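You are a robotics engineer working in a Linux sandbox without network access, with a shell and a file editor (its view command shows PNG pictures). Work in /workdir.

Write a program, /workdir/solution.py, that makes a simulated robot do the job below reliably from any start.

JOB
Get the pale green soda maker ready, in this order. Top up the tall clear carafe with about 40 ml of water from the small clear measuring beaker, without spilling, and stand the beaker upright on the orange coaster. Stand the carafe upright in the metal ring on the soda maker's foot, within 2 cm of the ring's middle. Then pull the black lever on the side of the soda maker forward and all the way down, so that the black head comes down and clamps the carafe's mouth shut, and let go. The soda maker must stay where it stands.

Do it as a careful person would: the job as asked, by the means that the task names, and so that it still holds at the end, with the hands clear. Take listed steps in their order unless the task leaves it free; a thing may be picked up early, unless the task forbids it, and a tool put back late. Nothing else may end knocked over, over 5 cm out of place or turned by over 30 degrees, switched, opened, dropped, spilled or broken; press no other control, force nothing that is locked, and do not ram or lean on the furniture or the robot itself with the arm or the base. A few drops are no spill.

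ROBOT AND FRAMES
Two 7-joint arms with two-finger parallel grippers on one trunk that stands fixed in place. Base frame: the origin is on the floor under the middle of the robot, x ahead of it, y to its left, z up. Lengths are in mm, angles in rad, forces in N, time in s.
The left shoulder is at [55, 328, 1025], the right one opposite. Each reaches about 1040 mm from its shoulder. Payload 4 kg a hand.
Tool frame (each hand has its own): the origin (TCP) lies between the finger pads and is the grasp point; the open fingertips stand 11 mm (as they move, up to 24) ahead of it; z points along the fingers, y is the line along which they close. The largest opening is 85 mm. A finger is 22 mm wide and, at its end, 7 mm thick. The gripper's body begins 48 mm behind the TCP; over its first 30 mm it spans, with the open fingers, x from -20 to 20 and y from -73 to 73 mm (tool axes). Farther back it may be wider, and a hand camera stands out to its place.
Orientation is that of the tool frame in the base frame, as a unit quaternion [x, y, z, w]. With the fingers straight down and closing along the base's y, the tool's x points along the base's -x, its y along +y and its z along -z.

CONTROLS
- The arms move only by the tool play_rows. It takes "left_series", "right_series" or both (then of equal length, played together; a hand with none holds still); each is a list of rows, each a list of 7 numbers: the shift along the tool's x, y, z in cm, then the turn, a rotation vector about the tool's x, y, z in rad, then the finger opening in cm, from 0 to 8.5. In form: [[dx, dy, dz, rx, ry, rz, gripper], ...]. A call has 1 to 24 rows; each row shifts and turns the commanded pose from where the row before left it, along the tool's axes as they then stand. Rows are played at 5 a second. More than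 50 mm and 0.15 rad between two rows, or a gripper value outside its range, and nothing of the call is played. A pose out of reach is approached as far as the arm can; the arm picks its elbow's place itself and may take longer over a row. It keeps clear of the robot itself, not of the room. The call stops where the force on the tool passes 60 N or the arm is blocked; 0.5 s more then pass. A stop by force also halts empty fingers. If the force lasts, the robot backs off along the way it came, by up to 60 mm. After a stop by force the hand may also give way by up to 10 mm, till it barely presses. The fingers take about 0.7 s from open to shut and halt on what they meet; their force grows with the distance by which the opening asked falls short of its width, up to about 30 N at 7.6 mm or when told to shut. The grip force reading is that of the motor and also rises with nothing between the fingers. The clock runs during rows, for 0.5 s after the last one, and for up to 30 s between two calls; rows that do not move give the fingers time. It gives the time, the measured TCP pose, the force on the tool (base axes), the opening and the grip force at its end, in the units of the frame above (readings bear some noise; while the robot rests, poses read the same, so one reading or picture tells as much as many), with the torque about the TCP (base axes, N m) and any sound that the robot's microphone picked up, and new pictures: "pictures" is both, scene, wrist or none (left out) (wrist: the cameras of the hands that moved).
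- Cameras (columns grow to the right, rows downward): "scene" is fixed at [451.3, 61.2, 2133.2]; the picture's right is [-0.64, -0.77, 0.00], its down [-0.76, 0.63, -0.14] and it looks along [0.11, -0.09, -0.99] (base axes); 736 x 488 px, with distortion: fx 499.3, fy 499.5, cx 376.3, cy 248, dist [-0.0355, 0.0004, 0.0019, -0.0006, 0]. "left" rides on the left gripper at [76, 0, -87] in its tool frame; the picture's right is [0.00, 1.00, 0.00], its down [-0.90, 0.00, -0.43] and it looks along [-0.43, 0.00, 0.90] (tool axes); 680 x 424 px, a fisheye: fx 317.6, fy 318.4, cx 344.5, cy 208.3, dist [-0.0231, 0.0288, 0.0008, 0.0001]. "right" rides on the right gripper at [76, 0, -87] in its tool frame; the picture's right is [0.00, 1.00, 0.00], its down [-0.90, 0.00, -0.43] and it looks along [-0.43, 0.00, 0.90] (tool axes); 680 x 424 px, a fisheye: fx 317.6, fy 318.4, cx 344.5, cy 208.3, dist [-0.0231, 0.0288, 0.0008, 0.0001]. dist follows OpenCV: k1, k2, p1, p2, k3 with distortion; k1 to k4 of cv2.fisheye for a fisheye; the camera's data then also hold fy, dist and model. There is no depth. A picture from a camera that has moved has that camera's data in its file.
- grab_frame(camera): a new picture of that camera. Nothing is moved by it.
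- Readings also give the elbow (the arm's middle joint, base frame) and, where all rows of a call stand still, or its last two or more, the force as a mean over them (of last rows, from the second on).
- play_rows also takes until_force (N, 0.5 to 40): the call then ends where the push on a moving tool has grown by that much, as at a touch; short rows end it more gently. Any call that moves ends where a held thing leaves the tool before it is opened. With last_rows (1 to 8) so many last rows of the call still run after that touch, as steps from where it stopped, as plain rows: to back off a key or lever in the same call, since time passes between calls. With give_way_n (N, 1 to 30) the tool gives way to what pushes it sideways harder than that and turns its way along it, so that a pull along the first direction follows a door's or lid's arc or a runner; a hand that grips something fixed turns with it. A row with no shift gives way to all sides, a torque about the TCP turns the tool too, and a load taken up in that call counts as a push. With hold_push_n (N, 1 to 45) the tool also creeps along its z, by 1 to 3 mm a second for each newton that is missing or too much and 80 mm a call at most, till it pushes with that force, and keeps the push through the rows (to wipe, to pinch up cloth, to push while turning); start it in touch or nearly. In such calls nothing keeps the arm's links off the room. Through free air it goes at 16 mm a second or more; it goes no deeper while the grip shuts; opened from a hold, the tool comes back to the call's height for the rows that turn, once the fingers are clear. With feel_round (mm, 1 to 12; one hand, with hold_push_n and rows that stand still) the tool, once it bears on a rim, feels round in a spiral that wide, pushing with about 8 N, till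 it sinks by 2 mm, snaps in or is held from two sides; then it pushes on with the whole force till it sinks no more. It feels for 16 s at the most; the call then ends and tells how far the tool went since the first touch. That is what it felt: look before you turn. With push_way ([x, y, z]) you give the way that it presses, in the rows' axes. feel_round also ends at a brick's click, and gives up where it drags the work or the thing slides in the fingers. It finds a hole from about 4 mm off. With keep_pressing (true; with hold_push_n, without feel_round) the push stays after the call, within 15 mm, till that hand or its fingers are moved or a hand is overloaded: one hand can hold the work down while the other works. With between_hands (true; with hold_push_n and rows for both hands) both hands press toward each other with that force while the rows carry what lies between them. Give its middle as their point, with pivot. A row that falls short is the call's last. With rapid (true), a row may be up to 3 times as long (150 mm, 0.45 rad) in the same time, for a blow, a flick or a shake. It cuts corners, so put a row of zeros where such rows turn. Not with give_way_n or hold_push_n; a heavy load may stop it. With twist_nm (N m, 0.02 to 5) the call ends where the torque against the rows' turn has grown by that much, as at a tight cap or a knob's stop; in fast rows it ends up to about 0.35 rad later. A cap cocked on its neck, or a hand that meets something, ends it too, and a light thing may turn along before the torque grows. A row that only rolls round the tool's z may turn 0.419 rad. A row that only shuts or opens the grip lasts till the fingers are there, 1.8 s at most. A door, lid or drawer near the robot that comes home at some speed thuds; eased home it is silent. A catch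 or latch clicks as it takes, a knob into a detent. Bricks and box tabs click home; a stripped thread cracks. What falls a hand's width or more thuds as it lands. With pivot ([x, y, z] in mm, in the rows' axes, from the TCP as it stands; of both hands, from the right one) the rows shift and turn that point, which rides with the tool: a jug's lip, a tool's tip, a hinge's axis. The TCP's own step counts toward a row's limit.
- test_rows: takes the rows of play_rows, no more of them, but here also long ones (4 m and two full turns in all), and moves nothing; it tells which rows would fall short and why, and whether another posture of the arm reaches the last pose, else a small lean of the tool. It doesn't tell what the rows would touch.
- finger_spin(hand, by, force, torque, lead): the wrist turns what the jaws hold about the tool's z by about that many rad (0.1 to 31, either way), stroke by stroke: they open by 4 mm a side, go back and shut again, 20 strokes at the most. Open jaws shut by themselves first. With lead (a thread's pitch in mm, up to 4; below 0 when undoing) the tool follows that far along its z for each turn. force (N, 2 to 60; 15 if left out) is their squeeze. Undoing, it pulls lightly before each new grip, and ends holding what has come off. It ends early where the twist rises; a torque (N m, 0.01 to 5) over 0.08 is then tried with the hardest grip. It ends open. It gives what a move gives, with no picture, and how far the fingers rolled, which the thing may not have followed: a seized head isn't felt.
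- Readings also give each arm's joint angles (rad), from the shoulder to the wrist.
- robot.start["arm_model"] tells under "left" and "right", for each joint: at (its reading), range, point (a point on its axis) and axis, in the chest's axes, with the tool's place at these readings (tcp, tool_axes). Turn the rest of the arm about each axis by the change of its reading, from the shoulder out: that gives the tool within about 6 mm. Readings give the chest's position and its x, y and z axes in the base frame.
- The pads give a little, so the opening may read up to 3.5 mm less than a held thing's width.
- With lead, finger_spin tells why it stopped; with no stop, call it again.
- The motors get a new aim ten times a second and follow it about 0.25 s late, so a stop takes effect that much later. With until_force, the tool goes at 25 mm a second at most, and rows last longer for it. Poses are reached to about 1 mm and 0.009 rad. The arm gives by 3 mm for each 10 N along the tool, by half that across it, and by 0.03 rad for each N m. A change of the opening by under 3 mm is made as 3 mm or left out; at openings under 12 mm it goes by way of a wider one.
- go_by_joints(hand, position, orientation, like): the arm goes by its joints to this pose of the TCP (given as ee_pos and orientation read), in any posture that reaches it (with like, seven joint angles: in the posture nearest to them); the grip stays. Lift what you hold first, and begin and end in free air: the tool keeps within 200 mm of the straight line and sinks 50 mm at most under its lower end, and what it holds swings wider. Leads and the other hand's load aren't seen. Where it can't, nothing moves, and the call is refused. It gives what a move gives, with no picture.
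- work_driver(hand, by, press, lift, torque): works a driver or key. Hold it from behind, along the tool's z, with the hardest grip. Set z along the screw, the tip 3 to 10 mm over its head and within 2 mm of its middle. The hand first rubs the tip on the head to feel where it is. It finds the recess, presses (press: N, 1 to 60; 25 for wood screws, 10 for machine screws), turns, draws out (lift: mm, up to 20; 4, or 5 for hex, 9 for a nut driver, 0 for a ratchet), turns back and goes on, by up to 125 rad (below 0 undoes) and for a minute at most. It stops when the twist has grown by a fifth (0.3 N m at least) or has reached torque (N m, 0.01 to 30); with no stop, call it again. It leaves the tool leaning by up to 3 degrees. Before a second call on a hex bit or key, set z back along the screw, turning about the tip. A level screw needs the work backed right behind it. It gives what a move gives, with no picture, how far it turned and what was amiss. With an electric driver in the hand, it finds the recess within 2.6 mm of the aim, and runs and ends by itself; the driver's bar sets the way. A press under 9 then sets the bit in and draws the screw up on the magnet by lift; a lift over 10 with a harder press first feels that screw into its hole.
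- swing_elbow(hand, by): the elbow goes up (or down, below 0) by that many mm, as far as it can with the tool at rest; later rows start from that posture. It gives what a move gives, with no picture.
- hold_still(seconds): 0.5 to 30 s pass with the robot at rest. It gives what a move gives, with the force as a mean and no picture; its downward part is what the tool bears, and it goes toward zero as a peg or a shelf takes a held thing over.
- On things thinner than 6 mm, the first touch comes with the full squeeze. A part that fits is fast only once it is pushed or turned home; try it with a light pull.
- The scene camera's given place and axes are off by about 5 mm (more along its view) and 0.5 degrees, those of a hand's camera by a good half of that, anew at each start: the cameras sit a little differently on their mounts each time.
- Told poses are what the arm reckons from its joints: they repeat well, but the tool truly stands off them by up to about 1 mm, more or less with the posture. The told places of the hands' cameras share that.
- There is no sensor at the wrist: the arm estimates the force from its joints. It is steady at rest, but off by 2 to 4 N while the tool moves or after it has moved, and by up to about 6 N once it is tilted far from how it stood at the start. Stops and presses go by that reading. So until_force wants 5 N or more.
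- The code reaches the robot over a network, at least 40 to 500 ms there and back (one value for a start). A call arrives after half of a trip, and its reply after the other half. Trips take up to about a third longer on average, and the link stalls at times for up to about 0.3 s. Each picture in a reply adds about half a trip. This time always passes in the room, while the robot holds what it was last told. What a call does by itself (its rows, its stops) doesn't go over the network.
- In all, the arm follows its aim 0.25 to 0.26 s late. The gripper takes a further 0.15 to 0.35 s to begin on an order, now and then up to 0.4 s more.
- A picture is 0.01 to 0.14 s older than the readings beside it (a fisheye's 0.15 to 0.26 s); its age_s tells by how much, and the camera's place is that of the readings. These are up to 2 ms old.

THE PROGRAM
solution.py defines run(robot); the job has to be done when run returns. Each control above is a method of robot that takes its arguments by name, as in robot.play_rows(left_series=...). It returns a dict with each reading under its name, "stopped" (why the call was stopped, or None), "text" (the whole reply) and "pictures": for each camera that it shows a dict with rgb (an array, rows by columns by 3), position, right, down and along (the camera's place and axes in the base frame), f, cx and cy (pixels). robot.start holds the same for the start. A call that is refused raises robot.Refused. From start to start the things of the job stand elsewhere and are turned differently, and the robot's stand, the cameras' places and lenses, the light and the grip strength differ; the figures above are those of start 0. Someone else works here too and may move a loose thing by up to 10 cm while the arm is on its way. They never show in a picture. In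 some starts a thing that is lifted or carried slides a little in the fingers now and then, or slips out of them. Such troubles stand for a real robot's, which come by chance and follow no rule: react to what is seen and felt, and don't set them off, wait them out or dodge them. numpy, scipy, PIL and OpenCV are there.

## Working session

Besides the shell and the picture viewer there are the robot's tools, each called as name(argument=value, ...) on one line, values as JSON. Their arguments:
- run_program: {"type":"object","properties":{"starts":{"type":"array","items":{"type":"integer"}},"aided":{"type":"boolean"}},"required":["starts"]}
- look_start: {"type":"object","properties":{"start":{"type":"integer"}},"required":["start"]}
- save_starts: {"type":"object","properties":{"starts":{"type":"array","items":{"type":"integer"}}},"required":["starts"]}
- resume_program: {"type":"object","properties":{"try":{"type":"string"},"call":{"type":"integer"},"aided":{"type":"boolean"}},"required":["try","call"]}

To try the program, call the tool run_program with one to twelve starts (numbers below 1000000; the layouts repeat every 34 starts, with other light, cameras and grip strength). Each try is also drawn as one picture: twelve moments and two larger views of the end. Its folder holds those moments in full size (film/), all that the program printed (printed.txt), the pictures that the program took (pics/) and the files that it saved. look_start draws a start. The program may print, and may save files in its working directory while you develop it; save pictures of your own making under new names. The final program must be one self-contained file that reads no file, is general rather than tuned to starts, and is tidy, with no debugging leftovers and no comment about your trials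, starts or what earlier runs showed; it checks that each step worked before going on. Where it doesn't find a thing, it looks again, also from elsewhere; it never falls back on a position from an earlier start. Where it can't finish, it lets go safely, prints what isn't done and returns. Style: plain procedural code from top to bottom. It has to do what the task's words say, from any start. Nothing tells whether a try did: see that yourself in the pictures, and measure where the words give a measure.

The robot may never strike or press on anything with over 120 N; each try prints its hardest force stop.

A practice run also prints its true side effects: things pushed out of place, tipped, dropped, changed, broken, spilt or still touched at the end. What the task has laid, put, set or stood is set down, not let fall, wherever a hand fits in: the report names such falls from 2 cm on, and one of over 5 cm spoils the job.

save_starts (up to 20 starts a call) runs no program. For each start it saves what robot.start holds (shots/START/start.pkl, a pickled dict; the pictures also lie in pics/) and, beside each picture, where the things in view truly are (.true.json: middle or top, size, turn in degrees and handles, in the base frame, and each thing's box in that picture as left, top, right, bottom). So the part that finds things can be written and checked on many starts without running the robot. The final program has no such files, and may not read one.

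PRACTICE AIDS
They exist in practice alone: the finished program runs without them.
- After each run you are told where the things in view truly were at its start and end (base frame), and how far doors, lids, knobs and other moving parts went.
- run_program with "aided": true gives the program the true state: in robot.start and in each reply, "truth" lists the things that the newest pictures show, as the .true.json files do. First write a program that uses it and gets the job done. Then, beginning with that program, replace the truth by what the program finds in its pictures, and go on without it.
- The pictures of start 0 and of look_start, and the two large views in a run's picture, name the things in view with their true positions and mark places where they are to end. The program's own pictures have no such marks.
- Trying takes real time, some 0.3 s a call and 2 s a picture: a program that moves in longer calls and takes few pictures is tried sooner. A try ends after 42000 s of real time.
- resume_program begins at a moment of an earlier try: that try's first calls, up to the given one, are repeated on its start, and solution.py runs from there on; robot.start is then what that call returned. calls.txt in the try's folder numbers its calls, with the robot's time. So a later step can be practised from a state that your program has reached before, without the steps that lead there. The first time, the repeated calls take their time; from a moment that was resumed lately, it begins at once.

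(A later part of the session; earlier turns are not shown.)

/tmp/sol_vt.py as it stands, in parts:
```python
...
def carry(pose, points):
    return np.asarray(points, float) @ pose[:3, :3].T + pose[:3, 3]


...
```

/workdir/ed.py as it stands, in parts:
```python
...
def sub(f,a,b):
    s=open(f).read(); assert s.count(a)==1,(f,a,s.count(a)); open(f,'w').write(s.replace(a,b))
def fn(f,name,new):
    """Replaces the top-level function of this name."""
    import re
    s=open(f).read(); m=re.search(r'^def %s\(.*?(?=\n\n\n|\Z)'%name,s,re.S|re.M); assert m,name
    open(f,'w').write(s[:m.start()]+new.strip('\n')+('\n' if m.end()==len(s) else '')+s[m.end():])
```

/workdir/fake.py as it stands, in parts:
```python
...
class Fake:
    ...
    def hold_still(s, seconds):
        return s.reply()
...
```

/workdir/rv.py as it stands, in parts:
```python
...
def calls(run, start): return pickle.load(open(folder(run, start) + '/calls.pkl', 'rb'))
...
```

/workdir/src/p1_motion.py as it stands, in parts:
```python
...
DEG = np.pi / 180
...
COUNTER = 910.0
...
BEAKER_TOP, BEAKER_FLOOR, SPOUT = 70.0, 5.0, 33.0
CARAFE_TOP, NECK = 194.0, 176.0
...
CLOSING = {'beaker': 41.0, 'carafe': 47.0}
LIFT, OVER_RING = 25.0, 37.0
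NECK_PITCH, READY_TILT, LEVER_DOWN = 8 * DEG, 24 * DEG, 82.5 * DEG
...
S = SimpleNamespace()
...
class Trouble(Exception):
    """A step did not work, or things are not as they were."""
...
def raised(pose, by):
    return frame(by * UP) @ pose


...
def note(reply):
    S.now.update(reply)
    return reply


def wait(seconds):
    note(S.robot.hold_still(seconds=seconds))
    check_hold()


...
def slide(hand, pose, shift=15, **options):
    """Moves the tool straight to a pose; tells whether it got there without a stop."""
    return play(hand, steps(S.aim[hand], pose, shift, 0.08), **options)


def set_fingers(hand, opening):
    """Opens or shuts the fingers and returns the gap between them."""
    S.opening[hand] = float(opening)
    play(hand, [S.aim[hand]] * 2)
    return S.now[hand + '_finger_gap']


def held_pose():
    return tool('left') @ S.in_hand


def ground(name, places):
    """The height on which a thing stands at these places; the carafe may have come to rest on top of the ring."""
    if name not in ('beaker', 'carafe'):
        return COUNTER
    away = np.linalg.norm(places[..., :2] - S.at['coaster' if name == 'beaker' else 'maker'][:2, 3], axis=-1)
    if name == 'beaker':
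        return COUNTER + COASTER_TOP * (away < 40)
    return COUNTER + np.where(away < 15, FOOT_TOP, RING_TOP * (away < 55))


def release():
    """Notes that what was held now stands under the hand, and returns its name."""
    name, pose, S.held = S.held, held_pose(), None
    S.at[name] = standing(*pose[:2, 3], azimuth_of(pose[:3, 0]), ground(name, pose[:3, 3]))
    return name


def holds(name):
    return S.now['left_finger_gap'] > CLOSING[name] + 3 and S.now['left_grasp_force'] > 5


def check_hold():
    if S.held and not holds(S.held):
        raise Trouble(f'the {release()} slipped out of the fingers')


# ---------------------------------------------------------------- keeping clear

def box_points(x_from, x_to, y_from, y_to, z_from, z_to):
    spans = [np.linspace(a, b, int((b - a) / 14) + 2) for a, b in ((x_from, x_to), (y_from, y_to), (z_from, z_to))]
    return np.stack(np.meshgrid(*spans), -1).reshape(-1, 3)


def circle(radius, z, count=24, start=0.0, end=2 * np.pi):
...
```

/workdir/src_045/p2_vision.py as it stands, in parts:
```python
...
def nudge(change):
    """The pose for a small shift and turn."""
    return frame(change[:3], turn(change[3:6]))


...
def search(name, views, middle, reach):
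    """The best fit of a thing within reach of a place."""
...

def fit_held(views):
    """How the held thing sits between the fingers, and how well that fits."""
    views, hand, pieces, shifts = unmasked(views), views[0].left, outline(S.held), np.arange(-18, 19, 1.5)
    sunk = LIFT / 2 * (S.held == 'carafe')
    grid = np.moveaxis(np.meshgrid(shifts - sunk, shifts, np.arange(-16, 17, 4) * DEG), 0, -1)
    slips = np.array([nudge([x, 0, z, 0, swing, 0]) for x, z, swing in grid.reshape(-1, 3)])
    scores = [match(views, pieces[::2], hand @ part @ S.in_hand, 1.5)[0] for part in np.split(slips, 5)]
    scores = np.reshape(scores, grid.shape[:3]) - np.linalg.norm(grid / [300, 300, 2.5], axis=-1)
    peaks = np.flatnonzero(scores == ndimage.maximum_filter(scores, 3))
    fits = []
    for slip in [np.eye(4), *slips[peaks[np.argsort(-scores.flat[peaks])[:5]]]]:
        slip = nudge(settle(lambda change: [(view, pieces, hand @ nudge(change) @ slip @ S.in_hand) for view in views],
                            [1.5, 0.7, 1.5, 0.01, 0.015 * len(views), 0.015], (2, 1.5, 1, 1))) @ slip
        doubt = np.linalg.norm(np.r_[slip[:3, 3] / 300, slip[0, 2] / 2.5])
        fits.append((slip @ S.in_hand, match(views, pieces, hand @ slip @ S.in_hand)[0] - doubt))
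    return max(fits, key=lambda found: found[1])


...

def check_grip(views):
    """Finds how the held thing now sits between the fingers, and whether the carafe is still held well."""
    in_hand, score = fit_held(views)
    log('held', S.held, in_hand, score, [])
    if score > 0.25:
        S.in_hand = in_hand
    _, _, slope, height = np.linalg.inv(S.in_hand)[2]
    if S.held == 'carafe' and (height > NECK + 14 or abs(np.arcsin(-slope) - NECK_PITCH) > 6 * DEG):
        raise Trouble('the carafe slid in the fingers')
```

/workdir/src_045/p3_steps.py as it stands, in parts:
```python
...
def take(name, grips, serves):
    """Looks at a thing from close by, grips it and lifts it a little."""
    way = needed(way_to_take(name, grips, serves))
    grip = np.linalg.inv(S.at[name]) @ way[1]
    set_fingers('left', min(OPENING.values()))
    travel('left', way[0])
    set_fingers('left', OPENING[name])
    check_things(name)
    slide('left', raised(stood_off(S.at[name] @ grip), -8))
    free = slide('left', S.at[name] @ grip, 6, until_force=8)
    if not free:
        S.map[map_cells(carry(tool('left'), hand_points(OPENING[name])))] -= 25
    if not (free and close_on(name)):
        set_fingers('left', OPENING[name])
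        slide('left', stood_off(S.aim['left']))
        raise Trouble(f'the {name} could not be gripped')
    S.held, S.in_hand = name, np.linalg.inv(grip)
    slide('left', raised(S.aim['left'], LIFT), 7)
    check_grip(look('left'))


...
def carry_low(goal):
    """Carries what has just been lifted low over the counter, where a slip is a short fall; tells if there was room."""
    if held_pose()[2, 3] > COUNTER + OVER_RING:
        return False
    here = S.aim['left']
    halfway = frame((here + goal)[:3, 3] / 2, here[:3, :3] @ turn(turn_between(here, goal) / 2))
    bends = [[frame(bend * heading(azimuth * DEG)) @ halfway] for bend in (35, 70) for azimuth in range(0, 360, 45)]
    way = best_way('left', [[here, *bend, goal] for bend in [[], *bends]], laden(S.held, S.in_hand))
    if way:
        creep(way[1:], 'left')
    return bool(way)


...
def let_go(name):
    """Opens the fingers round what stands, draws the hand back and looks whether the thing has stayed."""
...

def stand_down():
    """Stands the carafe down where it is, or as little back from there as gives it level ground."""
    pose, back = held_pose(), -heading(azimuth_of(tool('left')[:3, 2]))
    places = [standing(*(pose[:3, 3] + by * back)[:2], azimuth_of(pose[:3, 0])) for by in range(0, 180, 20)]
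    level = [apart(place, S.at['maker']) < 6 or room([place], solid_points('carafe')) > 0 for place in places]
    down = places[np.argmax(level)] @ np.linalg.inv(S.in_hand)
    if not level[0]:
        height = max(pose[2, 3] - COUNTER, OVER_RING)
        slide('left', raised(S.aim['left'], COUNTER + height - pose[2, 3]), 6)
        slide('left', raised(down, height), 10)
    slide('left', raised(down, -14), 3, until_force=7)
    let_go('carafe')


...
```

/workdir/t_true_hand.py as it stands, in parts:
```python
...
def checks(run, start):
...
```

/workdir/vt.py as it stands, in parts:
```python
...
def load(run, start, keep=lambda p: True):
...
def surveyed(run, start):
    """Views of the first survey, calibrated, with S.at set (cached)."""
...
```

```bash
cd /workdir && grep -l -E "slipped out|slid in" runs/*/printed.txt | while read f; do echo "$f: $(grep -h -E 'Looking again' $f | cut -c24-70 | tr '\n' ';')"; done
```

```text
runs/010_start12/printed.txt: 
runs/010_start18/printed.txt: 
runs/014_start0/printed.txt: too little water has left the beaker;too little water has left the beaker;there is no room for the hand;too little water has left the beaker;too little water has left the beaker;too little water has left the beaker;too little water has left the beaker;the beaker slipped out of the fingers;
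runs/014_start23/printed.txt: too little water has left the beaker;too little water has left the beaker;the beaker slipped out of the fingers;the beaker was not found;the carafe slipped out of the fingers;the beaker was not found;the beaker was not found;the beaker was not found;
runs/016_start16/printed.txt: the beaker slipped out of the fingers;the coaster is not seen as it stood;
runs/016_start23/printed.txt: there is no room for the hand;the beaker slipped out of the fingers;the beaker was not found;the beaker was not found;the beaker was not found;the beaker was not found;
runs/017_start33/printed.txt: the beaker slipped out of the fingers;the carafe has been moved;the beaker has been moved;
runs/018_start37/printed.txt: the beaker slipped out of the fingers;
runs/018_start42/printed.txt: the beaker is not seen as it stood;the carafe slipped out of the fingers;
runs/018_start44/printed.txt: the carafe slipped out of the fingers;
runs/020_start51/printed.txt: the beaker slipped out of the fingers;
runs/020_start56/printed.txt: the carafe slipped out of the fingers;the carafe was not found;the carafe was not found;the carafe was not found;the carafe was not found;the carafe was not found;the carafe was not found;the carafe was not found;
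runs/033_start62/printed.txt: the beaker slipped out of the fingers;the beaker slipped out of the fingers;the beaker slipped out of the fingers;
runs/033_start68/printed.txt: there is no room for the hand;there is no room for the hand;the beaker slipped out of the fingers;the carafe slipped out of the fingers;the carafe was not found;the carafe was not found;the carafe was not found;the carafe was not found;
runs/038_start51/printed.txt: the carafe slipped out of the fingers;the carafe slid in the fingers;
runs/038_start56/printed.txt: the carafe slipped out of the fingers;the maker was not found;the maker was not found;the maker was not found;the maker was not found;the maker was not found;the maker was not found;the maker was not found;the maker was not found;the carafe was not found;the maker was not found;the maker was not found;
runs/038_start62/printed.txt: the carafe slid in the fingers;the carafe slipped out of the fingers;
runs/039_start51/printed.txt: the carafe slid in the fingers;there is no room for the hand;there is no room for the hand;there is no room for the hand;there is no room for the hand;there is no room for the hand;there is no room for the hand;there is no room for the hand;there is no room for the hand;there is no room for the hand;there is no room for the hand;there is no room for the hand;
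runs/039_start62/printed.txt: the carafe slid in the fingers;
runs/040_start39/printed.txt: the beaker slipped out of the fingers;the carafe slid in the fingers;the carafe has been moved;
runs/041_start52/printed.txt: the beaker slipped out of the fingers;
runs/041_start67/printed.txt: there is no room for the hand;the beaker slipped out of the fingers;the beaker was not found;the beaker was not found;the beaker was not found;the beaker was not found;the beaker was not found;the beaker was not found;the beaker was not found;the beaker was not found;the beaker was not found;the beaker was not found;
runs/043_start52/printed.txt: the beaker slipped out of the fingers;
runs/043_start62/printed.txt: the carafe slid in the fingers;
runs/044_start79/printed.txt: the beaker slipped out of the fingers;
runs/044_start91/printed.txt: the carafe slid in the fingers;the carafe slid in the fingers;
runs/046_start78/printed.txt: the beaker is not seen as it stood;the beaker is not seen as it stood;the beaker slipped out of the fingers;the beaker was not found;the beaker was not found;the beaker was not found;the beaker was not found;the beaker was not found;the beaker was not found;the beaker was not found;the beaker was not found;the beaker was not found;
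runs/046_start80/printed.txt: the beaker slipped out of the fingers;the beaker slipped out of the fingers;the beaker slipped out of the fingers;
```

```bash
cd /workdir && cat > slips.py <<'E'
import pickle, glob, numpy as np, sys
for f in sorted(glob.glob('runs/*/calls.pkl')):
    try: C = pickle.load(open(f,'rb'))
    except Exception as e: continue
    last=-9
    for i,c in enumerate(C):
        r=c['reply']
        if isinstance(c.get('held'),str) and r.get('left_grasp_force') is not None and (r['left_grasp_force']<5 or r['left_finger_gap']<45 or 'left' in str(r.get('stopped')) and 'hold' in str(r.get('stopped'))) and i>last+3:
            last=i
            nxt=[(d['method'][:4],d['reply']['left_finger_gap'],d['reply']['left_grasp_force'],round(d['reply']['left_ee_pos'][2])) for d in C[i:i+4] if d['reply'].get('left_finger_gap') is not None]
            print(f[5:-10],i,c['held'],'>'.join(c['stack'][-4:]),str(r.get('stopped'))[:70],nxt)
E
python slips.py | cut -c1-290
```

```text
Traceback (most recent call last):
  File "/workdir/slips.py", line 7, in <module>
    r=c['reply']
      ~^^^^^^^^^
KeyError: 'reply'
```

```bash
cd /workdir && for r in 041_start67 041_start52 044_start79 040_start39 033_start62 020_start51; do echo == $r; ls runs/$r | tr '\n' ' '; ls runs/$r/pics | wc -l; done; sed -n 1,12p runs/048_start80/printed.txt | cut -c1-330
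```

```text
== 041_start67
calls.txt film film.png pics printed.txt solution.py 260
== 041_start52
calls.txt film film.png pics printed.txt solution.py 156
== 044_start79
calls.txt film film.png pics printed.txt solution.py 164
== 040_start39
calls.txt film film.png pics printed.txt solution.py 182
== 033_start62
calls.txt film film.png pics printed.txt solution.py 178
== 020_start51
calls.txt film film.png pics printed.txt solution.py 124
start {'time': 130.3, 'left_ee_pos': [565.5, -30.8, 1058.9], 'left_finger_gap': 41.2, 'left_grasp_force': 0.1, 'left_ft_force': [-1.7, -0.2, -0.6], 'stopped': 'stopped in row 6 (left hand): the held thing left the tool; the commanded pose is now the measured one'}
    ["left joints allow a turn about the tool's z of: [2.967, -3.491]", 'stopped in row 6 (left hand): the held thing left the tool; the commanded pose is now the measured one']
    {'centre': [563.0, -45.0, 945.0], 'yaw': 158.0, 'tilt': 0, 'foot_top_z': [910.0, 980.0]}
left {'time': None, 'left_ee_pos': None, 'left_finger_gap': None, 'left_grasp_force': None, 'left_ft_force': None, 'stopped': None}
    ['taken']
    {'centre': [563.0, -45.0, 945.0], 'yaw': 158.0, 'tilt': 0, 'foot_top_z': [910.0, 980.0]}
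hold {'time': 132.8, 'left_ee_pos': [565.6, -30.8, 1058.9], 'left_finger_gap': 41.2, 'left_grasp_force': 0.0, 'left_ft_force': [-1.6, -0.2, -0.8], 'stopped': None}
    []
    {'centre': [563.0, -45.0, 945.0], 'yaw': 158.0, 'tilt': 0, 'foot_top_z': [910.0, 980.0]}
left {'time': None, 'left_ee_pos': None, 'left_finger_gap': None, 'left_grasp_force': None, 'left_ft_force': None, 'stopped': None}
    ['taken']
    {'centre': [563.0, -45.0, 945.0], 'yaw': 158.0, 'tilt': 0, 'foot_top_z': [910.0, 980.0]}
```

```bash
cd /workdir && sed -i "s/r=c\['reply'\]/r=c.get('reply',{})/" slips.py && python slips.py | cut -c1-270
```

```text
010_start12 65 beaker beaker_to_coaster>travel>hop stopped (left hand): the held thing left the tool; the commanded pose  [('go_b', 25.9, 1.9, 1010)]
010_start18 85 carafe carafe_to_ring>travel>hop stopped (left hand): the held thing left the tool; the commanded pose  [('go_b', 34.0, 1.8, 1158)]
014_start0 944 beaker top_up>gauge>travel>hop stopped (left hand): the held thing left the tool; the commanded pose  [('go_b', 20.5, 1.5, 1246), ('play', 0.0, 24.8, 1356), ('play', 84.7, 0.0, 1355)]
014_start23 385 beaker top_up>gauge>travel>hop stopped (left hand): the held thing left the tool; the commanded pose  [('go_b', 32.6, 1.9, 1262), ('play', 0.0, 24.9, 1312), ('play', 84.8, 0.0, 1312), ('go_b', 84.8, 0.1, 1221)]
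014_start23 458 carafe take_beaker>put_aside>travel>hop stopped (left hand): the held thing left the tool; the commanded pose  [('go_b', 12.2, 1.4, 1147), ('play', 0.0, 25.1, 1257), ('play', 85.1, 0.1, 1257), ('go_b', 85.1, 0.0, 1220)]
016_start16 179 beaker beaker_to_coaster>travel>hop stopped (left hand): the held thing left the tool; the commanded pose  [('go_b', 22.0, 2.1, 1019), ('play', 0.0, 15.6, 1125), ('play', 85.1, 0.1, 1125), ('go_b', 85.1, 0.0, 1224)]
016_start23 196 beaker beaker_to_coaster>travel>hop stopped (left hand): the held thing left the tool; the commanded pose  [('go_b', 12.8, 1.1, 1032), ('play', 0.0, 20.4, 1142), ('play', 84.8, 0.0, 1142), ('go_b', 85.1, 0.1, 1262)]
017_start33 46 beaker gauge>bring>slide>play stopped in row 5 (left hand): the held thing left the tool; the comman [('play', 26.5, 1.5, 1051), ('play', 0.0, 16.8, 1101), ('play', 85.0, 0.1, 1101), ('go_b', 85.0, 0.1, 1224)]
018_start37 115 beaker take_beaker>take>slide>play None [('play', 52.6, 0.8, 985), ('hold', 51.5, 21.6, 986), ('play', 36.7, 2.2, 1032)]
018_start42 186 carafe carafe_to_ring>bring>slide>play stopped in row 2 (left hand): the held thing left the tool; the comman [('play', 15.6, 0.1, 1138), ('play', 0.0, 33.8, 1248), ('play', 85.0, 0.1, 1248), ('go_b', 85.0, 0.1, 1145)]
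018_start44 148 carafe carafe_to_ring>take>slide>play None [('play', 57.2, 0.4, 1116), ('hold', 9.2, 3.6, 1120), ('play', 0.0, 12.8, 1150), ('play', 84.8, 0.1, 1150)]
038_start51 43 carafe beaker_to_coaster>take>slide>play stopped in row 4 (left hand): the held thing left the tool; the comman [('play', 54.0, 1.5, 1107), ('play', 53.1, 0.2, 1217), ('play', 85.3, 0.0, 1217), ('go_b', 85.3, 0.1, 1225)]
038_start56 182 carafe beaker_to_coaster>creep>slide>play stopped in row 4 (left hand): the held thing left the tool; the comman [('play', 55.1, 0.8, 1120), ('play', 55.1, 0.1, 1121), ('play', 84.8, 0.1, 1121), ('go_b', 84.8, 0.0, 1202)]
038_start62 397 carafe bring>creep>slide>play stopped in row 4 (left hand): the held thing left the tool; the comman [('play', 53.9, 0.8, 1107), ('play', 53.9, 0.0, 1216), ('play', 84.7, 0.1, 1216), ('go_b', 84.7, 0.0, 1132)]
043_start52 45 beaker gauge>bring>slide>play stopped in row 4 (left hand): the held thing left the tool; the comman [('play', 38.8, 0.0, 1036), ('play', 42.2, 0.0, 1146), ('play', 85.3, 0.0, 1145), ('go_b', 85.3, 0.0, 1224)]
```

```bash
cd /workdir && cat t_true_hand.py | head -40; echo ------; cat vt.py | head -60; echo ------; cat gv.py; ls runs/047_start78/pics | tail; cat runs/047_start78/solution.py | head -30
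```

```text
"""True in-hand poses from the aided truth, at every grip check."""
from vt import *
def true_in_hand(t, left, guess):
    def miss(c):
        p = left @ nudge(c) @ guess
        return np.r_[carry(p, [-19.5, 0, 35]) - t['centre'], carry(p, [-57.5, 0, 38]) - t['handles'][0], (lean_of(p) / DEG - t['tilt']) * 1.0, c[1] / 1.0, c[3] / 0.005, c[5] / 0.1, c[4] / 2]
    r = optimize.least_squares(miss, np.zeros(6)); return nudge(r.x) @ guess, np.abs(r.fun[:7]).max()
def checks(run, start):
    C = rv.calls(run, start); S.now = {}; out = []
    for k, c in enumerate(C):
        S.now.update(c['reply'])
        if c['held'] == 'beaker' and 'left' in c['pics']:
            T = [t for t in c['reply'].get('truth') or [] if 'beaker' in t['name']]
            after = next((d['in_hand'] for d in C[k + 1:k + 3] if not d['pics']), None)
            if T and after is not None: out.append(dict(n=c['n'], stack=c['stack'], t=T[0], left=tool('left'), before=c['in_hand'], after=after, time=S.now['time'], gap=S.now['left_finger_gap']))
    return out
def rel(a, b):
    d = a @ np.linalg.inv(b); return d[0, 3], d[2, 3], turn_between(np.eye(4), d)[1] / DEG
if __name__ == '__main__':
    for a in sys.argv[1:]:
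        K = checks(*map(int, a.split('_'))); g = K[0]['before']; print(a)
        for k in K[:26]:
            true, e = true_in_hand(k['t'], k['left'], k['after'])
            print(' %d t%.0f %s gap %.1f res %.1f true x%.1f z%.1f r%.1f' % (k['n'], k['time'], k['stack'][1][:6], k['gap'], e, *rel(true, g)), ' est-true x%.1f z%.1f r%.1f' % rel(k['after'], true))
------
"""Helpers for offline vision tests."""
import rv, numpy as np, cv2, time, glob, sys
from mont import mont
from types import SimpleNamespace
_text = ''.join(open('/workdir/src/' + f).read() for f in ('p1_motion.py', 'p2_vision.py', 'p3_steps.py'))
open('/tmp/sol_vt.py', 'w').write(_text)
exec(compile(_text, '/tmp/sol_vt.py', 'exec'))
S.L = 20; S.dbg = None
log = lambda *a: None
S.front = 300
NAMES = {'beaker': 'small measuring beaker', 'carafe': 'soda carafe', 'coaster': 'cork coaster', 'maker': 'soda maker stand'}
AIDED = [(9, 2), (9, 5), (9, 8)] + [(10, s) for s in (0, 3, 4, 7, 12, 14, 16, 18, 23, 24)]
def true_pose(T, name):
    t = T[NAMES[name]]
    if name == 'maker': return standing(*t['top'][:2], (t['yaw'] + 90) * DEG)
    yaw = t['yaw'] * DEG * (name == 'beaker'); c = np.array(t['centre']) + 19.5 * heading(yaw) * (name == 'beaker')
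    return standing(c[0], c[1], yaw, t['foot_top_z'][0])
def load(run, start, keep=lambda p: True):
    C = rv.calls(run, start); S.robot = SimpleNamespace(start=C[0]['reply']); S.now = {}; T = {}; out = []
    S.mount = {c: np.zeros(6) for c in ('left', 'right', 'scene')}; S.held = None
    P = rv.pictures(run, start)
    for c in C:
        S.now.update(c['reply']); T.update({t['name']: t for t in c['reply'].get('truth') or []})
        for p in P:
            if p['n'] == c['n'] and keep(p):
                v = view_of(p['cam'], rv.rgb(p)); v.n, v.stack, v.call, v.T, v.left = c['n'], c['stack'], c, dict(T), tool('left')
                v.truth = {n: true_pose(T, n) for n in NAMES if NAMES[n] in T}; out.append(v)
    return out
def draw(view, parts, centre=None, half=(110, 80), s=2, g=0.7, mask=False, text=''):
    im = (255 * (view.rgb[..., ::-1] / 255.) ** g).astype(np.uint8)
    if mask: im[~view.clear] = im[~view.clear] // 2 + np.uint8([80, 0, 0])
    if centre is None: o = np.zeros(2)
    else:
        u = np.rint(project(view, np.array(centre, float))); o = u - half; im = cv2.getRectSubPix(im, (2 * half[0] + 1, 2 * half[1] + 1), tuple(u))
    im = cv2.resize(im, None, fx=s, fy=s, interpolation=cv2.INTER_CUBIC)
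    for k, (pieces, pose) in enumerate(parts):
        for u in trace(view, pieces, pose)[0]:
            cv2.circle(im, tuple(np.rint(((u - o + .5) * s - .5) * 8).astype(int).tolist()), 6, [(0, 255, 0), (255, 0, 255), (255, 255, 0)][k % 3], -1, cv2.LINE_AA, 3)
    return rv.label(im, '%s %s' % (view.n, text))
def off(a, b): return np.round([*(a[:2, 3] - b[:2, 3]), (azimuth_of(a[:3, 0]) - azimuth_of(b[:3, 0]) + np.pi) % (2 * np.pi) / DEG - 180], 1).tolist()
def calibrate_true(V, names=NAMES):
    def scene(c):
        out = []
        for v in V:
            v.pose = v.told @ nudge(c[:6] if v.camera == 'left' else c[6:])
            out += [(v, outline(n), v.truth[n]) for n in names]
        return out
    c = settle(scene, [3, 3, 3, .005, .005, .005] * 2); scene(c); S.mount['left'], S.mount['right'] = c[:6], c[6:]
    return c
def rectv(v,pose,ex,ey,o,xr,yr,s=5,edges=False):
    xs=np.arange(xr[0],xr[1],1/s); ys=np.arange(yr[1],yr[0],-1/s)
    P=carry(pose,np.array(o,float)+xs[None,:,None]*np.array(ex)+ys[:,None,None]*np.array(ey))
    return sample(np.linalg.norm(v.edges,axis=2).astype(np.float32) if edges else v.rgb[...,::-1].copy(),project(v,P))
def grid(im,xr,yr,s=5):
    im=np.ascontiguousarray(im.clip(0,255).astype(np.uint8))
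    if im.ndim==2: im=cv2.cvtColor(im,cv2.COLOR_GRAY2BGR)
    for x in range(xr[0],xr[1],10):
        cv2.putText(im,str(x),((x-xr[0])*s-8,im.shape[0]-4),0,0.35,(0,255,255),1)
        for y in range(yr[0],yr[1],10): cv2.circle(im,((x-xr[0])*s,(yr[1]-y)*s),1,(0,255,255),-1)
    for y in range(yr[0],yr[1],10): cv2.putText(im,str(y),(0,(yr[1]-y)*s+4),0,0.35,(0,255,255),1)
------
"""Montage of the gauge pictures of a final-build run. gv.py RUN"""
from vt import *
import json
ims=[]
for d in sorted(glob.glob('runs/%03d_start*'%int(sys.argv[1])),key=lambda d:int(d.split('start')[1])):
    G=[]
    for f in sorted(glob.glob(d+'/pics/*_right.json'),key=lambda f:int(f.split('/')[-1].split('_')[0])):
        j=json.load(open(f))
        if np.linalg.norm(np.subtract(j['position'],[340,70,1225]))<6: G.append((f,j))
    for k in range(1,len(G),3):
        f,j=G[k]; v=SimpleNamespace(lens=j,pose=frame(j['position'],np.transpose([j['right'],j['down'],j['along']])),rgb=np.float32(cv2.imread(f[:-4]+'png')[...,::-1]),n='%s.%d'%(d.split('start')[1],k//3))
        ims.append(draw(v,[],[470,210,1205],(58,72),2))
mont(ims,8,'v/a.png')
183_left.json
183_left.png
185_left.json
185_left.png
186_right.json
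186_right.png
def show(tag, r):
    print(tag, {k: r.get(k) for k in ('time', 'left_ee_pos', 'left_finger_gap', 'left_grasp_force', 'left_ft_force', 'stopped')})
    print('   ', [l for l in r.get('text', '').split('\n') if l and not l.startswith(('time', 'left_', 'right_', 'chest', 'truth'))][:3])
    for t in r.get('truth') or []:
        if 'beaker' in t['name']: print('   ', {k: t.get(k) for k in ('centre', 'yaw', 'tilt', 'foot_top_z')})


def run(robot):
    show('start', robot.start)
    show('left', robot.grab_frame(camera='left'))
    show('hold', robot.hold_still(seconds=1.0))
    show('left', robot.grab_frame(camera='left'))
    robot.grab_frame(camera='right')
```

```bash
cd /workdir && cat > e_slip.py <<'E'
from ed import *
fn(p1,'check_hold','''
def check_hold():
    """Checks the grip. What slips low over the counter lands between the fingers, which may close on it again."""
    if S.held and not holds(S.held):
        note(S.robot.hold_still(seconds=1.5))
        if holds(S.held):
            S.landed = is_low()
            raise Trouble(f'the {S.held} slid in the fingers')
        name = release()
        set_fingers('left', SLACK)
        raise Trouble(f'the {name} slipped out of the fingers')
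''')
sub(p1,'''def ground(name, places):''','''def is_low():
    return held_pose()[2, 3] < COUNTER + OVER_RING


def ground(name, places):''')
sub(p1,'''LIFT, OVER_RING = 25.0, 37.0''','''SLACK, LIFT, OVER_RING = 62.0, 25.0, 37.0''')
sub(p2,'''    sunk = LIFT / 2 * (S.held == 'carafe')
    grid = np.moveaxis(np.meshgrid(shifts - sunk, shifts, np.arange(-16, 17, 4) * DEG), 0, -1)''',
'''    sunk = -LIFT / 2 * hand[2, :3]
    grid = np.moveaxis(np.meshgrid(shifts + sunk[0], shifts + sunk[2], np.arange(-16, 17, 4) * DEG), 0, -1)''')
fn(p2,'check_grip','''
def check_grip(views):
    """Finds how the held thing now sits between the fingers, and whether it is still held well."""
    in_hand, score = fit_held(views)
    log('held', S.held, in_hand, score, [])
    if score > 0.25:
        S.in_hand = in_hand
    _, _, slope, height = np.linalg.inv(S.in_hand)[2]
    S.landed = S.held == 'beaker' and height > BEAKER_TOP - 7 and is_low()
    if S.landed or S.held == 'carafe' and (height > NECK + 14 or abs(np.arcsin(-slope) - NECK_PITCH) > 6 * DEG):
        raise Trouble(f'the {S.held} slid in the fingers')
''')
sub(p3,'''    if held_pose()[2, 3] > COUNTER + OVER_RING:
        return False''','''    if not is_low():
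        return False''')
sub(p3,'''        stand_down()
    here, body''','''        stand_down()
    elif S.held and S.landed:
        slide('left', raised(S.aim['left'], -OVER_RING), 3, until_force=7)
        let_go('beaker')
    here, body''')
sub(p3,'''    S.held, S.in_hand = name, np.linalg.inv(grip)''','''    S.held, S.in_hand, S.landed = name, np.linalg.inv(grip), False''')
E
python e_slip.py && diff <(cat src_045/p1_motion.py src_045/p2_vision.py src_045/p3_steps.py) <(cat src/p1_motion.py src/p2_vision.py src/p3_steps.py) | head -80; cat rv.py | head -40; ls runs/*/calls.pkl | tr '\n' ' ' | sed 's#runs/##g; s#/calls.pkl##g'
```

```text
42c42
< LIFT, OVER_RING = 25.0, 37.0
---
> SLACK, LIFT, OVER_RING = 62.0, 25.0, 37.0
240a241,244
> def is_low():
>     return held_pose()[2, 3] < COUNTER + OVER_RING
> 
> 
262a267
>     """Checks the grip. What slips low over the counter lands between the fingers, which may close on it again."""
264c269,275
<         raise Trouble(f'the {release()} slipped out of the fingers')
---
>         note(S.robot.hold_still(seconds=1.5))
>         if holds(S.held):
>             S.landed = is_low()
>             raise Trouble(f'the {S.held} slid in the fingers')
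>         name = release()
>         set_fingers('left', SLACK)
>         raise Trouble(f'the {name} slipped out of the fingers')
689,690c700,701
<     sunk = LIFT / 2 * (S.held == 'carafe')
<     grid = np.moveaxis(np.meshgrid(shifts - sunk, shifts, np.arange(-16, 17, 4) * DEG), 0, -1)
---
>     sunk = -LIFT / 2 * hand[2, :3]
>     grid = np.moveaxis(np.meshgrid(shifts + sunk[0], shifts + sunk[2], np.arange(-16, 17, 4) * DEG), 0, -1)
889c900
<     """Finds how the held thing now sits between the fingers, and whether the carafe is still held well."""
---
>     """Finds how the held thing now sits between the fingers, and whether it is still held well."""
895,896c906,908
<     if S.held == 'carafe' and (height > NECK + 14 or abs(np.arcsin(-slope) - NECK_PITCH) > 6 * DEG):
<         raise Trouble('the carafe slid in the fingers')
---
>     S.landed = S.held == 'beaker' and height > BEAKER_TOP - 7 and is_low()
>     if S.landed or S.held == 'carafe' and (height > NECK + 14 or abs(np.arcsin(-slope) - NECK_PITCH) > 6 * DEG):
>         raise Trouble(f'the {S.held} slid in the fingers')
964c976
<     S.held, S.in_hand = name, np.linalg.inv(grip)
---
>     S.held, S.in_hand, S.landed = name, np.linalg.inv(grip), False
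979c991
<     if held_pose()[2, 3] > COUNTER + OVER_RING:
---
>     if not is_low():
1076a1089,1091
>     elif S.held and S.landed:
>         slide('left', raised(S.aim['left'], -OVER_RING), 3, until_force=7)
>         let_go('beaker')
"""Loads recorded runs."""
import sys, pickle, glob, cv2, numpy as np
from mont import mont
def folder(run, start): return f'/workdir/runs/{run:03d}_start{start}'
def calls(run, start): return pickle.load(open(folder(run, start) + '/calls.pkl', 'rb'))
def pictures(run, start):
    out = []; files = {cam: sorted(glob.glob(folder(run, start) + '/pics/*_%s.png' % cam), key=lambda f: int(f.split('/')[-1].split('_')[0])) for cam in ('left', 'right', 'scene')}
    for c in calls(run, start):
        for cam, p in c['pics'].items():
            p = dict(p, cam=cam, n=c['n'], stack=c['stack'], call=c, file=files[cam].pop(0))
            out.append(p)
    return out
def rgb(p):
    p['rgb'] = np.ascontiguousarray(cv2.imread(p['file'])[..., ::-1]); return p
def bgr(p, g=1.0):
    im = cv2.imread(p['file'])
    return im if g == 1 else (255 * (im / 255.) ** g).astype(np.uint8)
def label(im, text): cv2.putText(im, text, (5, 15), 0, 0.5, (0, 255, 255), 1); return im
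if __name__ == '__main__':
    run, start, cols = map(int, sys.argv[1:4]); P = {p['n']: p for p in pictures(run, start)}
    mont([label(bgr(P[int(n)]), n + ' ' + '>'.join(P[int(n)]['stack'])) for n in sys.argv[4:]], cols, 'v/a.png')
006_start1 007_start1 008_start1 009_start2 009_start5 009_start8 010_start0 010_start12 010_start14 010_start16 010_start18 010_start23 010_start24 010_start3 010_start4 010_start7 012_start0 012_start12 013_start0 013_start1 013_start12 013_start18 013_start6 013_start9 014_start0 014_start18 014_start23 014_start4 015_start4 016_start12 016_start16 016_start23 016_start30 016_start7 016_start9 017_start0 017_start16 017_start18 017_start23 017_start26 017_start33 017_start5 017_start7 018_start35 018_start36 018_start37 018_start40 018_start42 018_start44 018_start45 018_start58 038_start51 038_start56 038_start62 038_start68 039_start42 039_start44 039_start51 039_start56 039_start62 039_start68 043_start52 043_start57 043_start62 043_start67 
```

```bash
cd /workdir && sed -n 60,100p vt.py; nproc; cat > t_sunk.py <<'E'
"""Old and new fit_held on recorded grip checks."""
from t_true_hand import *
import re, vt
old=open('src_045/p2_vision.py').read(); old=re.search(r'^def fit_held\(.*?(?=\n\n\n)',old,re.S|re.M).group(0).replace('def fit_held','def fit_old')
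exec(old, vt.__dict__)
for a in sys.argv[1:]:
    run,start=map(int,a.split('_')); surveyed(run,start); M=dict(S.mount); C=rv.calls(run,start)
    K=[c for c in C if c['held'] and 'left' in c['pics'] and 'survey' not in c['stack']]
    ns={c['n']+d for c in K for d in (0,1)}
    V=load(run,start,lambda p:p['n'] in ns); S.mount=M
    for v in V: v.pose=v.told@nudge(M[v.camera])
    n=0; worst=0
    for c in K:
        views=[v for v in V if v.n==c['n'] or v.n==c['n']+1 and v.camera=='right']
        S.held,S.in_hand=c['held'],c['in_hand']
        o,so=vt.fit_old(views); w,sw=fit_held(views); n+=1
        d=np.linalg.norm(carry(o,[0,0,40])-carry(w,[0,0,40])); h=np.linalg.inv(w)[2,3]
        if d>1.5 or c['held']=='beaker' and h>58:
            T=[t for t in c['reply'].get('truth') or [] if c['held'] in t['name']]
            print(' ',a,c['n'],c['held'],c['stack'][1],'diff %.1f old h%.1f (%.2f) new h%.1f (%.2f)'%(d,np.linalg.inv(o)[2,3],so,h,sw),'true h %.1f'%(views[0].left[2,3]-T[0]['foot_top_z'][0]) if T else '')
    print(a,n,'checks',flush=True)
E
export OMP_NUM_THREADS=1 OPENBLAS_NUM_THREADS=1
(python t_sunk.py 18_37 43_52 43_67 17_33 18_35 17_0 17_5 18_58 > /tmp/a.txt 2>&1 &  python t_sunk.py 43_57 43_62 18_36 18_40 18_42 18_44 18_45 17_16 > /tmp/b.txt 2>&1; wait); cat /tmp/a.txt /tmp/b.txt
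```

```text
    for y in range(yr[0],yr[1],10): cv2.putText(im,str(y),(0,(yr[1]-y)*s+4),0,0.35,(0,255,255),1)
    return im
def prepared(run, start, keep):
    V=load(run,start,lambda p:p['cam']!='scene' and ('survey' in p['stack'] or keep(p))); H=[v for v in V if 'survey' in v.stack]; T=H[-1].truth or [c['at'] for c in rv.calls(run,start) if len(c['at'])==4][0]
    for cam in('left','right'): find_mount([v for v in H if v.camera==cam])
    S.at={n:T[n] for n in NAMES}; calibrate(H)
    for v in V: v.pose=v.told@nudge(S.mount[v.camera])
    return H,[v for v in V if 'survey' not in v.stack]
import os, pickle
def surveyed(run, start):
    """Views of the first survey, calibrated, with S.at set (cached)."""
    C=rv.calls(run,start); n1=[c['n'] for c in C if 'top_up' in c['stack'] or 'beaker_to_coaster' in c['stack']][0]
    V=load(run,start,lambda p:p['n']<n1 and ('survey' in p['stack'] or p['cam']=='scene')); H=[v for v in V if v.camera!='scene']
    f='/tmp/cal_%d_%d.pkl'%(run,start)
    if not os.path.exists(f):
        for cam in('left','right'): find_mount([v for v in V if v.camera==cam])
        S.at=dict(C[n1]['at']); calibrate(H); pickle.dump((S.mount,S.at),open(f,'wb'))
    S.mount,S.at=pickle.load(open(f,'rb'))
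    for v in V: v.pose=v.told@nudge(S.mount[v.camera])
    return V
def map_picture(full,text=''):
    top=(full[...,:48]*np.arange(1,49)).max(2); im=cv2.applyColorMap(np.uint8(top*5.3),cv2.COLORMAP_TURBO); im[top==0]=0
    im=cv2.resize(im,None,fx=5,fy=5,interpolation=cv2.INTER_NEAREST); sx,sy=S.at['maker'][:2,3]
    P=lambda x,y:(int((y+755)*.5),int((x+155)*.5))
    for x,y,r in ((-185,-110,45),(-185,-45,20),(-140,380,85),(55,-310,85),(-175,-310,75),(107,0,44)): cv2.circle(im,P(sx+x,sy+y),int(r*.5),(255,255,255))
    cv2.rectangle(im,P(sx-400,sy-455),P(sx+300,sy-900),(255,255,255)); cv2.rectangle(im,P(sx-52,sy+277),P(sx+300,sy+490),(255,255,255))
    for n in NAMES: cv2.circle(im,P(*S.at[n][:2,3]),int(SOLIDS[n][0][2]*.5),(0,255,0))
    c=P(sx,sy); im=np.pad(im,((199,199),(199,199),(0,0)))[c[1]+199-230:c[1]+199+130,c[0]+199-300:c[0]+199+290]
    return rv.label(np.ascontiguousarray(im[::-1,::-1]),text)
def state(run, start, n):
    """S as it was after call n (map from the first survey)."""
    f='/tmp/map_%d_%d.pkl'%(run,start); V=surveyed(run,start)
    if not os.path.exists(f): map_counter(V); pickle.dump((S.map,S.counter_places,S.front),open(f,'wb'))
    S.map,S.counter_places,S.front=pickle.load(open(f,'rb')); C=rv.calls(run,start); S.now={}
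    for c in C[:n+1]: S.now.update(c['reply'])
    c=C[n+1]; S.at,S.held,S.in_hand=dict(c['at']),c['held'],c['in_hand']; S.aim={h:tool(h) for h in('left','right')}; S.watched=set(SOLIDS)
    return C
2
  18_37 83 beaker gauge diff 1.6 old h53.4 (0.54) new h52.6 (0.49) 
  18_37 117 beaker take_beaker diff 1.4 old h73.9 (0.58) new h75.2 (0.62) 
18_37 13 checks
43_52 27 checks
43_67 23 checks
17_33 15 checks
  18_35 122 beaker take_beaker diff 0.0 old h63.9 (0.56) new h63.8 (0.56) 
  18_35 129 beaker stand_on diff 0.2 old h70.0 (0.58) new h69.8 (0.58) 
  18_35 133 beaker stand_on diff 0.0 old h68.9 (0.63) new h68.9 (0.63) 
18_35 12 checks
17_0 12 checks
17_5 12 checks
18_58 12 checks
43_57 32 checks
43_62 27 checks
18_36 12 checks
18_40 12 checks
  18_42 105 beaker check_things diff 0.1 old h59.5 (0.55) new h59.6 (0.55) 
  18_42 116 beaker gauge diff 0.1 old h58.8 (0.51) new h58.9 (0.51) 
  18_42 128 beaker take_beaker diff 0.0 old h61.2 (0.62) new h61.2 (0.62) 
18_42 13 checks
  18_44 82 beaker gauge diff 6.9 old h56.4 (0.42) new h59.7 (0.42) 
18_44 12 checks
18_45 12 checks
  17_16 85 beaker gauge diff 0.0 old h67.1 (0.40) new h67.1 (0.40) true h 82.9
  17_16 100 beaker take_beaker diff 0.4 old h73.6 (0.55) new h73.4 (0.55) true h 77.9
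17_16 12 checks
```

```bash
cd /workdir && grep -n -E "held|TOUCH|TROUBLE" runs/018_start35/log.txt | cut -c1-170 | head -20; grep -n "BEAKER_TOP - " runs/018_start35/solution.py | head; grep -E "^(11[5-9]|12[0-9]|13[0-4]) " runs/018_start35/log.txt | cut -c1-200; echo; grep -n -E "held|TOUCH|TROUBLE|LEVEL" runs/018_start44/log.txt | cut -c1-170 | head -12
```

```text
44:   ## held beaker [567, 171, 934] score 0.70  slip [-0.9, -1.1, 0.3] [0.1, -0.6, -0.9] 
54:   ## held beaker [471, 209, 1185] score 0.54  slip [0.7, 0.0, -0.1] [-0.3, -0.2, 1.4] 
78:   ## held beaker [632, -10, 1138] score 0.58  slip [-0.4, 0.3, -0.0] [0.2, 0.2, -0.3] 
92:   ## held beaker [470, 210, 1185] score 0.51  slip [-0.1, -0.5, -0.4] [-0.2, -0.1, 0.5] 
108:   ## held beaker [550, 151, 1005] score 0.55  slip [0.1, -0.0, 0.6] [0.2, 0.1, 0.3] 
136:   ## held beaker [544, 151, 920] score 0.56  slip [-12.2, -0.6, 8.7] [0.4, -4.1, -0.7] 
147:   ## held beaker [752, 102, 986] score 0.58  slip [-5.7, -0.0, 2.7] [-0.2, 0.5, 0.3] 
154:   ## held beaker [809, 103, 943] score 0.63  slip [1.0, 0.0, -0.6] [-0.4, 0.3, 0.2] 
159:   ## TOUCH 2.5
185:   ## held carafe [568, 30, 914] score 0.49  slip [-19.8, -0.2, 2.5] [0.0, -3.2, 0.2] 
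196:   ## held carafe [659, 5, 958] score 0.71  slip [-0.5, 0.2, 1.5] [-0.0, 2.2, -0.3] 
202:   ## held carafe [755, -62, 953] score 0.57  slip [0.3, -0.1, -0.2] [-0.0, -0.1, -0.5] 
207:   ## TOUCH -0.0
1012:    return [pointing([0, 0, BEAKER_TOP - 21], (side + offset) * DEG, pitch * DEG)
115 t-1.0 beaker_to_coaster>take_beaker>take>check_things>look left
116 t-1.0 beaker_to_coaster>take_beaker>take>check_things>look right
117 t273.3 beaker_to_coaster>take_beaker>take>slide>play  l [520.0, 148.9, 1033.4] q[0.7, 0.1, 0.1, 2.1, 1.1, 0.6, -1.6] F[0.5, -1.5, 0.8] gap 69.9
118 t277.3 beaker_to_coaster>take_beaker>take>slide>play  l [550.9, 151.0, 959.2] q[0.7, 0.3, 0.1, 2.1, 1.6, 0.4, -2.1] F[0.6, -0.9, 1.4] gap 69.9
119 t279.5 beaker_to_coaster>take_beaker>take>set_fingers>play  l [550.7, 150.9, 959.7] q[0.7, 0.3, 0.1, 2.1, 1.6, 0.4, -2.1] F[0.4, -0.5, 2.1] gap 49.6
120 t281.1 beaker_to_coaster>take_beaker>take>slide>play  l [550.3, 150.9, 984.2] q[0.7, 0.3, 0.1, 2.1, 1.4, 0.5, -1.9] F[0.9, 0.4, -1.7] gap 49.6
122 t-1.0 beaker_to_coaster>take_beaker>take>look left
123 t285.4 beaker_to_coaster>bring>slide>play  l [551.0, 151.3, 1048.6] q[0.7, 0.2, 0.0, 2.0, 1.0, 0.6, -1.5] F[-1.1, -0.8, -1.6] gap 49.6
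124 t286.9 beaker_to_coaster>bring>travel>hop  l [530.4, 131.0, 1072.7] q[0.7, 0.1, 0.0, 2.0, 1.1, 0.7, -1.6] F[2.4, 0.3, -1.3] gap 49.6
125 t289.1 beaker_to_coaster>bring>travel>hop  l [599.3, 146.9, 1108.3] q[0.6, 0.2, 0.0, 1.8, 0.9, 0.6, -1.2] F[-0.1, -0.8, -0.2] gap 49.6
126 t290.4 beaker_to_coaster>bring>travel>hop  l [652.3, 144.9, 1090.1] q[0.6, 0.3, 0.1, 1.7, 0.8, 0.5, -1.1] F[-0.9, 0.4, 0.8] gap 49.6
127 t292.1 beaker_to_coaster>bring>travel>hop  l [754.7, 101.4, 1054.6] q[0.6, 0.6, 0.2, 1.4, 0.7, 0.4, -1.0] F[0.8, -2.1, -0.3] gap 49.1
129 t-1.0 beaker_to_coaster>stand_on>check_things>look left
130 t-1.0 beaker_to_coaster>stand_on>check_things>look right
131 t298.0 beaker_to_coaster>stand_on>slide>play  l [810.8, 101.8, 1012.0] q[0.5, 0.7, 0.1, 1.3, 0.6, 0.4, -0.9] F[0.4, -1.5, -0.7] gap 49.1
133 t-1.0 beaker_to_coaster>stand_on>check_things>look left
134 t-1.0 beaker_to_coaster>stand_on>check_things>look right

46:   ## held beaker [621, 229, 935] score 0.72  slip [-0.1, -0.4, -0.2] [-0.3, -0.6, -0.1] 
54:   ## held beaker [470, 209, 1184] score 0.57  slip [-0.7, 1.3, 1.4] [0.5, -0.5, -0.3] 
59:   ## LEVEL 41.9(0.66) 45.0(-0.03) 10.0(-0.05)
76:   ## held beaker [602, 21, 1137] score 0.57  slip [0.8, -1.3, 1.1] [-0.2, -1.2, -0.7] 
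88:   ## held beaker [471, 210, 1180] score 0.42  slip [4.1, 1.1, 5.6] [-0.4, -4.6, 0.4] 
93:   ## LEVEL 18.4(0.48) 20.6(0.28) 25.6(0.03)
104:   ## held beaker [659, 159, 1004] score 0.47  slip [-2.9, -0.3, 0.3] [0.1, -5.9, 0.7] 
131:   ## held beaker [670, 151, 935] score 0.79  slip [1.0, 0.2, 0.0] [0.3, -0.6, 0.3] 
139:   ## held beaker [781, 124, 991] score 0.69  slip [-0.4, 0.5, -0.3] [-0.2, -0.6, 0.1] 
146:   ## held beaker [837, 125, 942] score 0.71  slip [-0.2, 0.1, -0.6] [0.1, 0.3, -0.3] 
151:   ## TOUCH -0.1
176:   ## TROUBLE the carafe slipped out of the fingers
```

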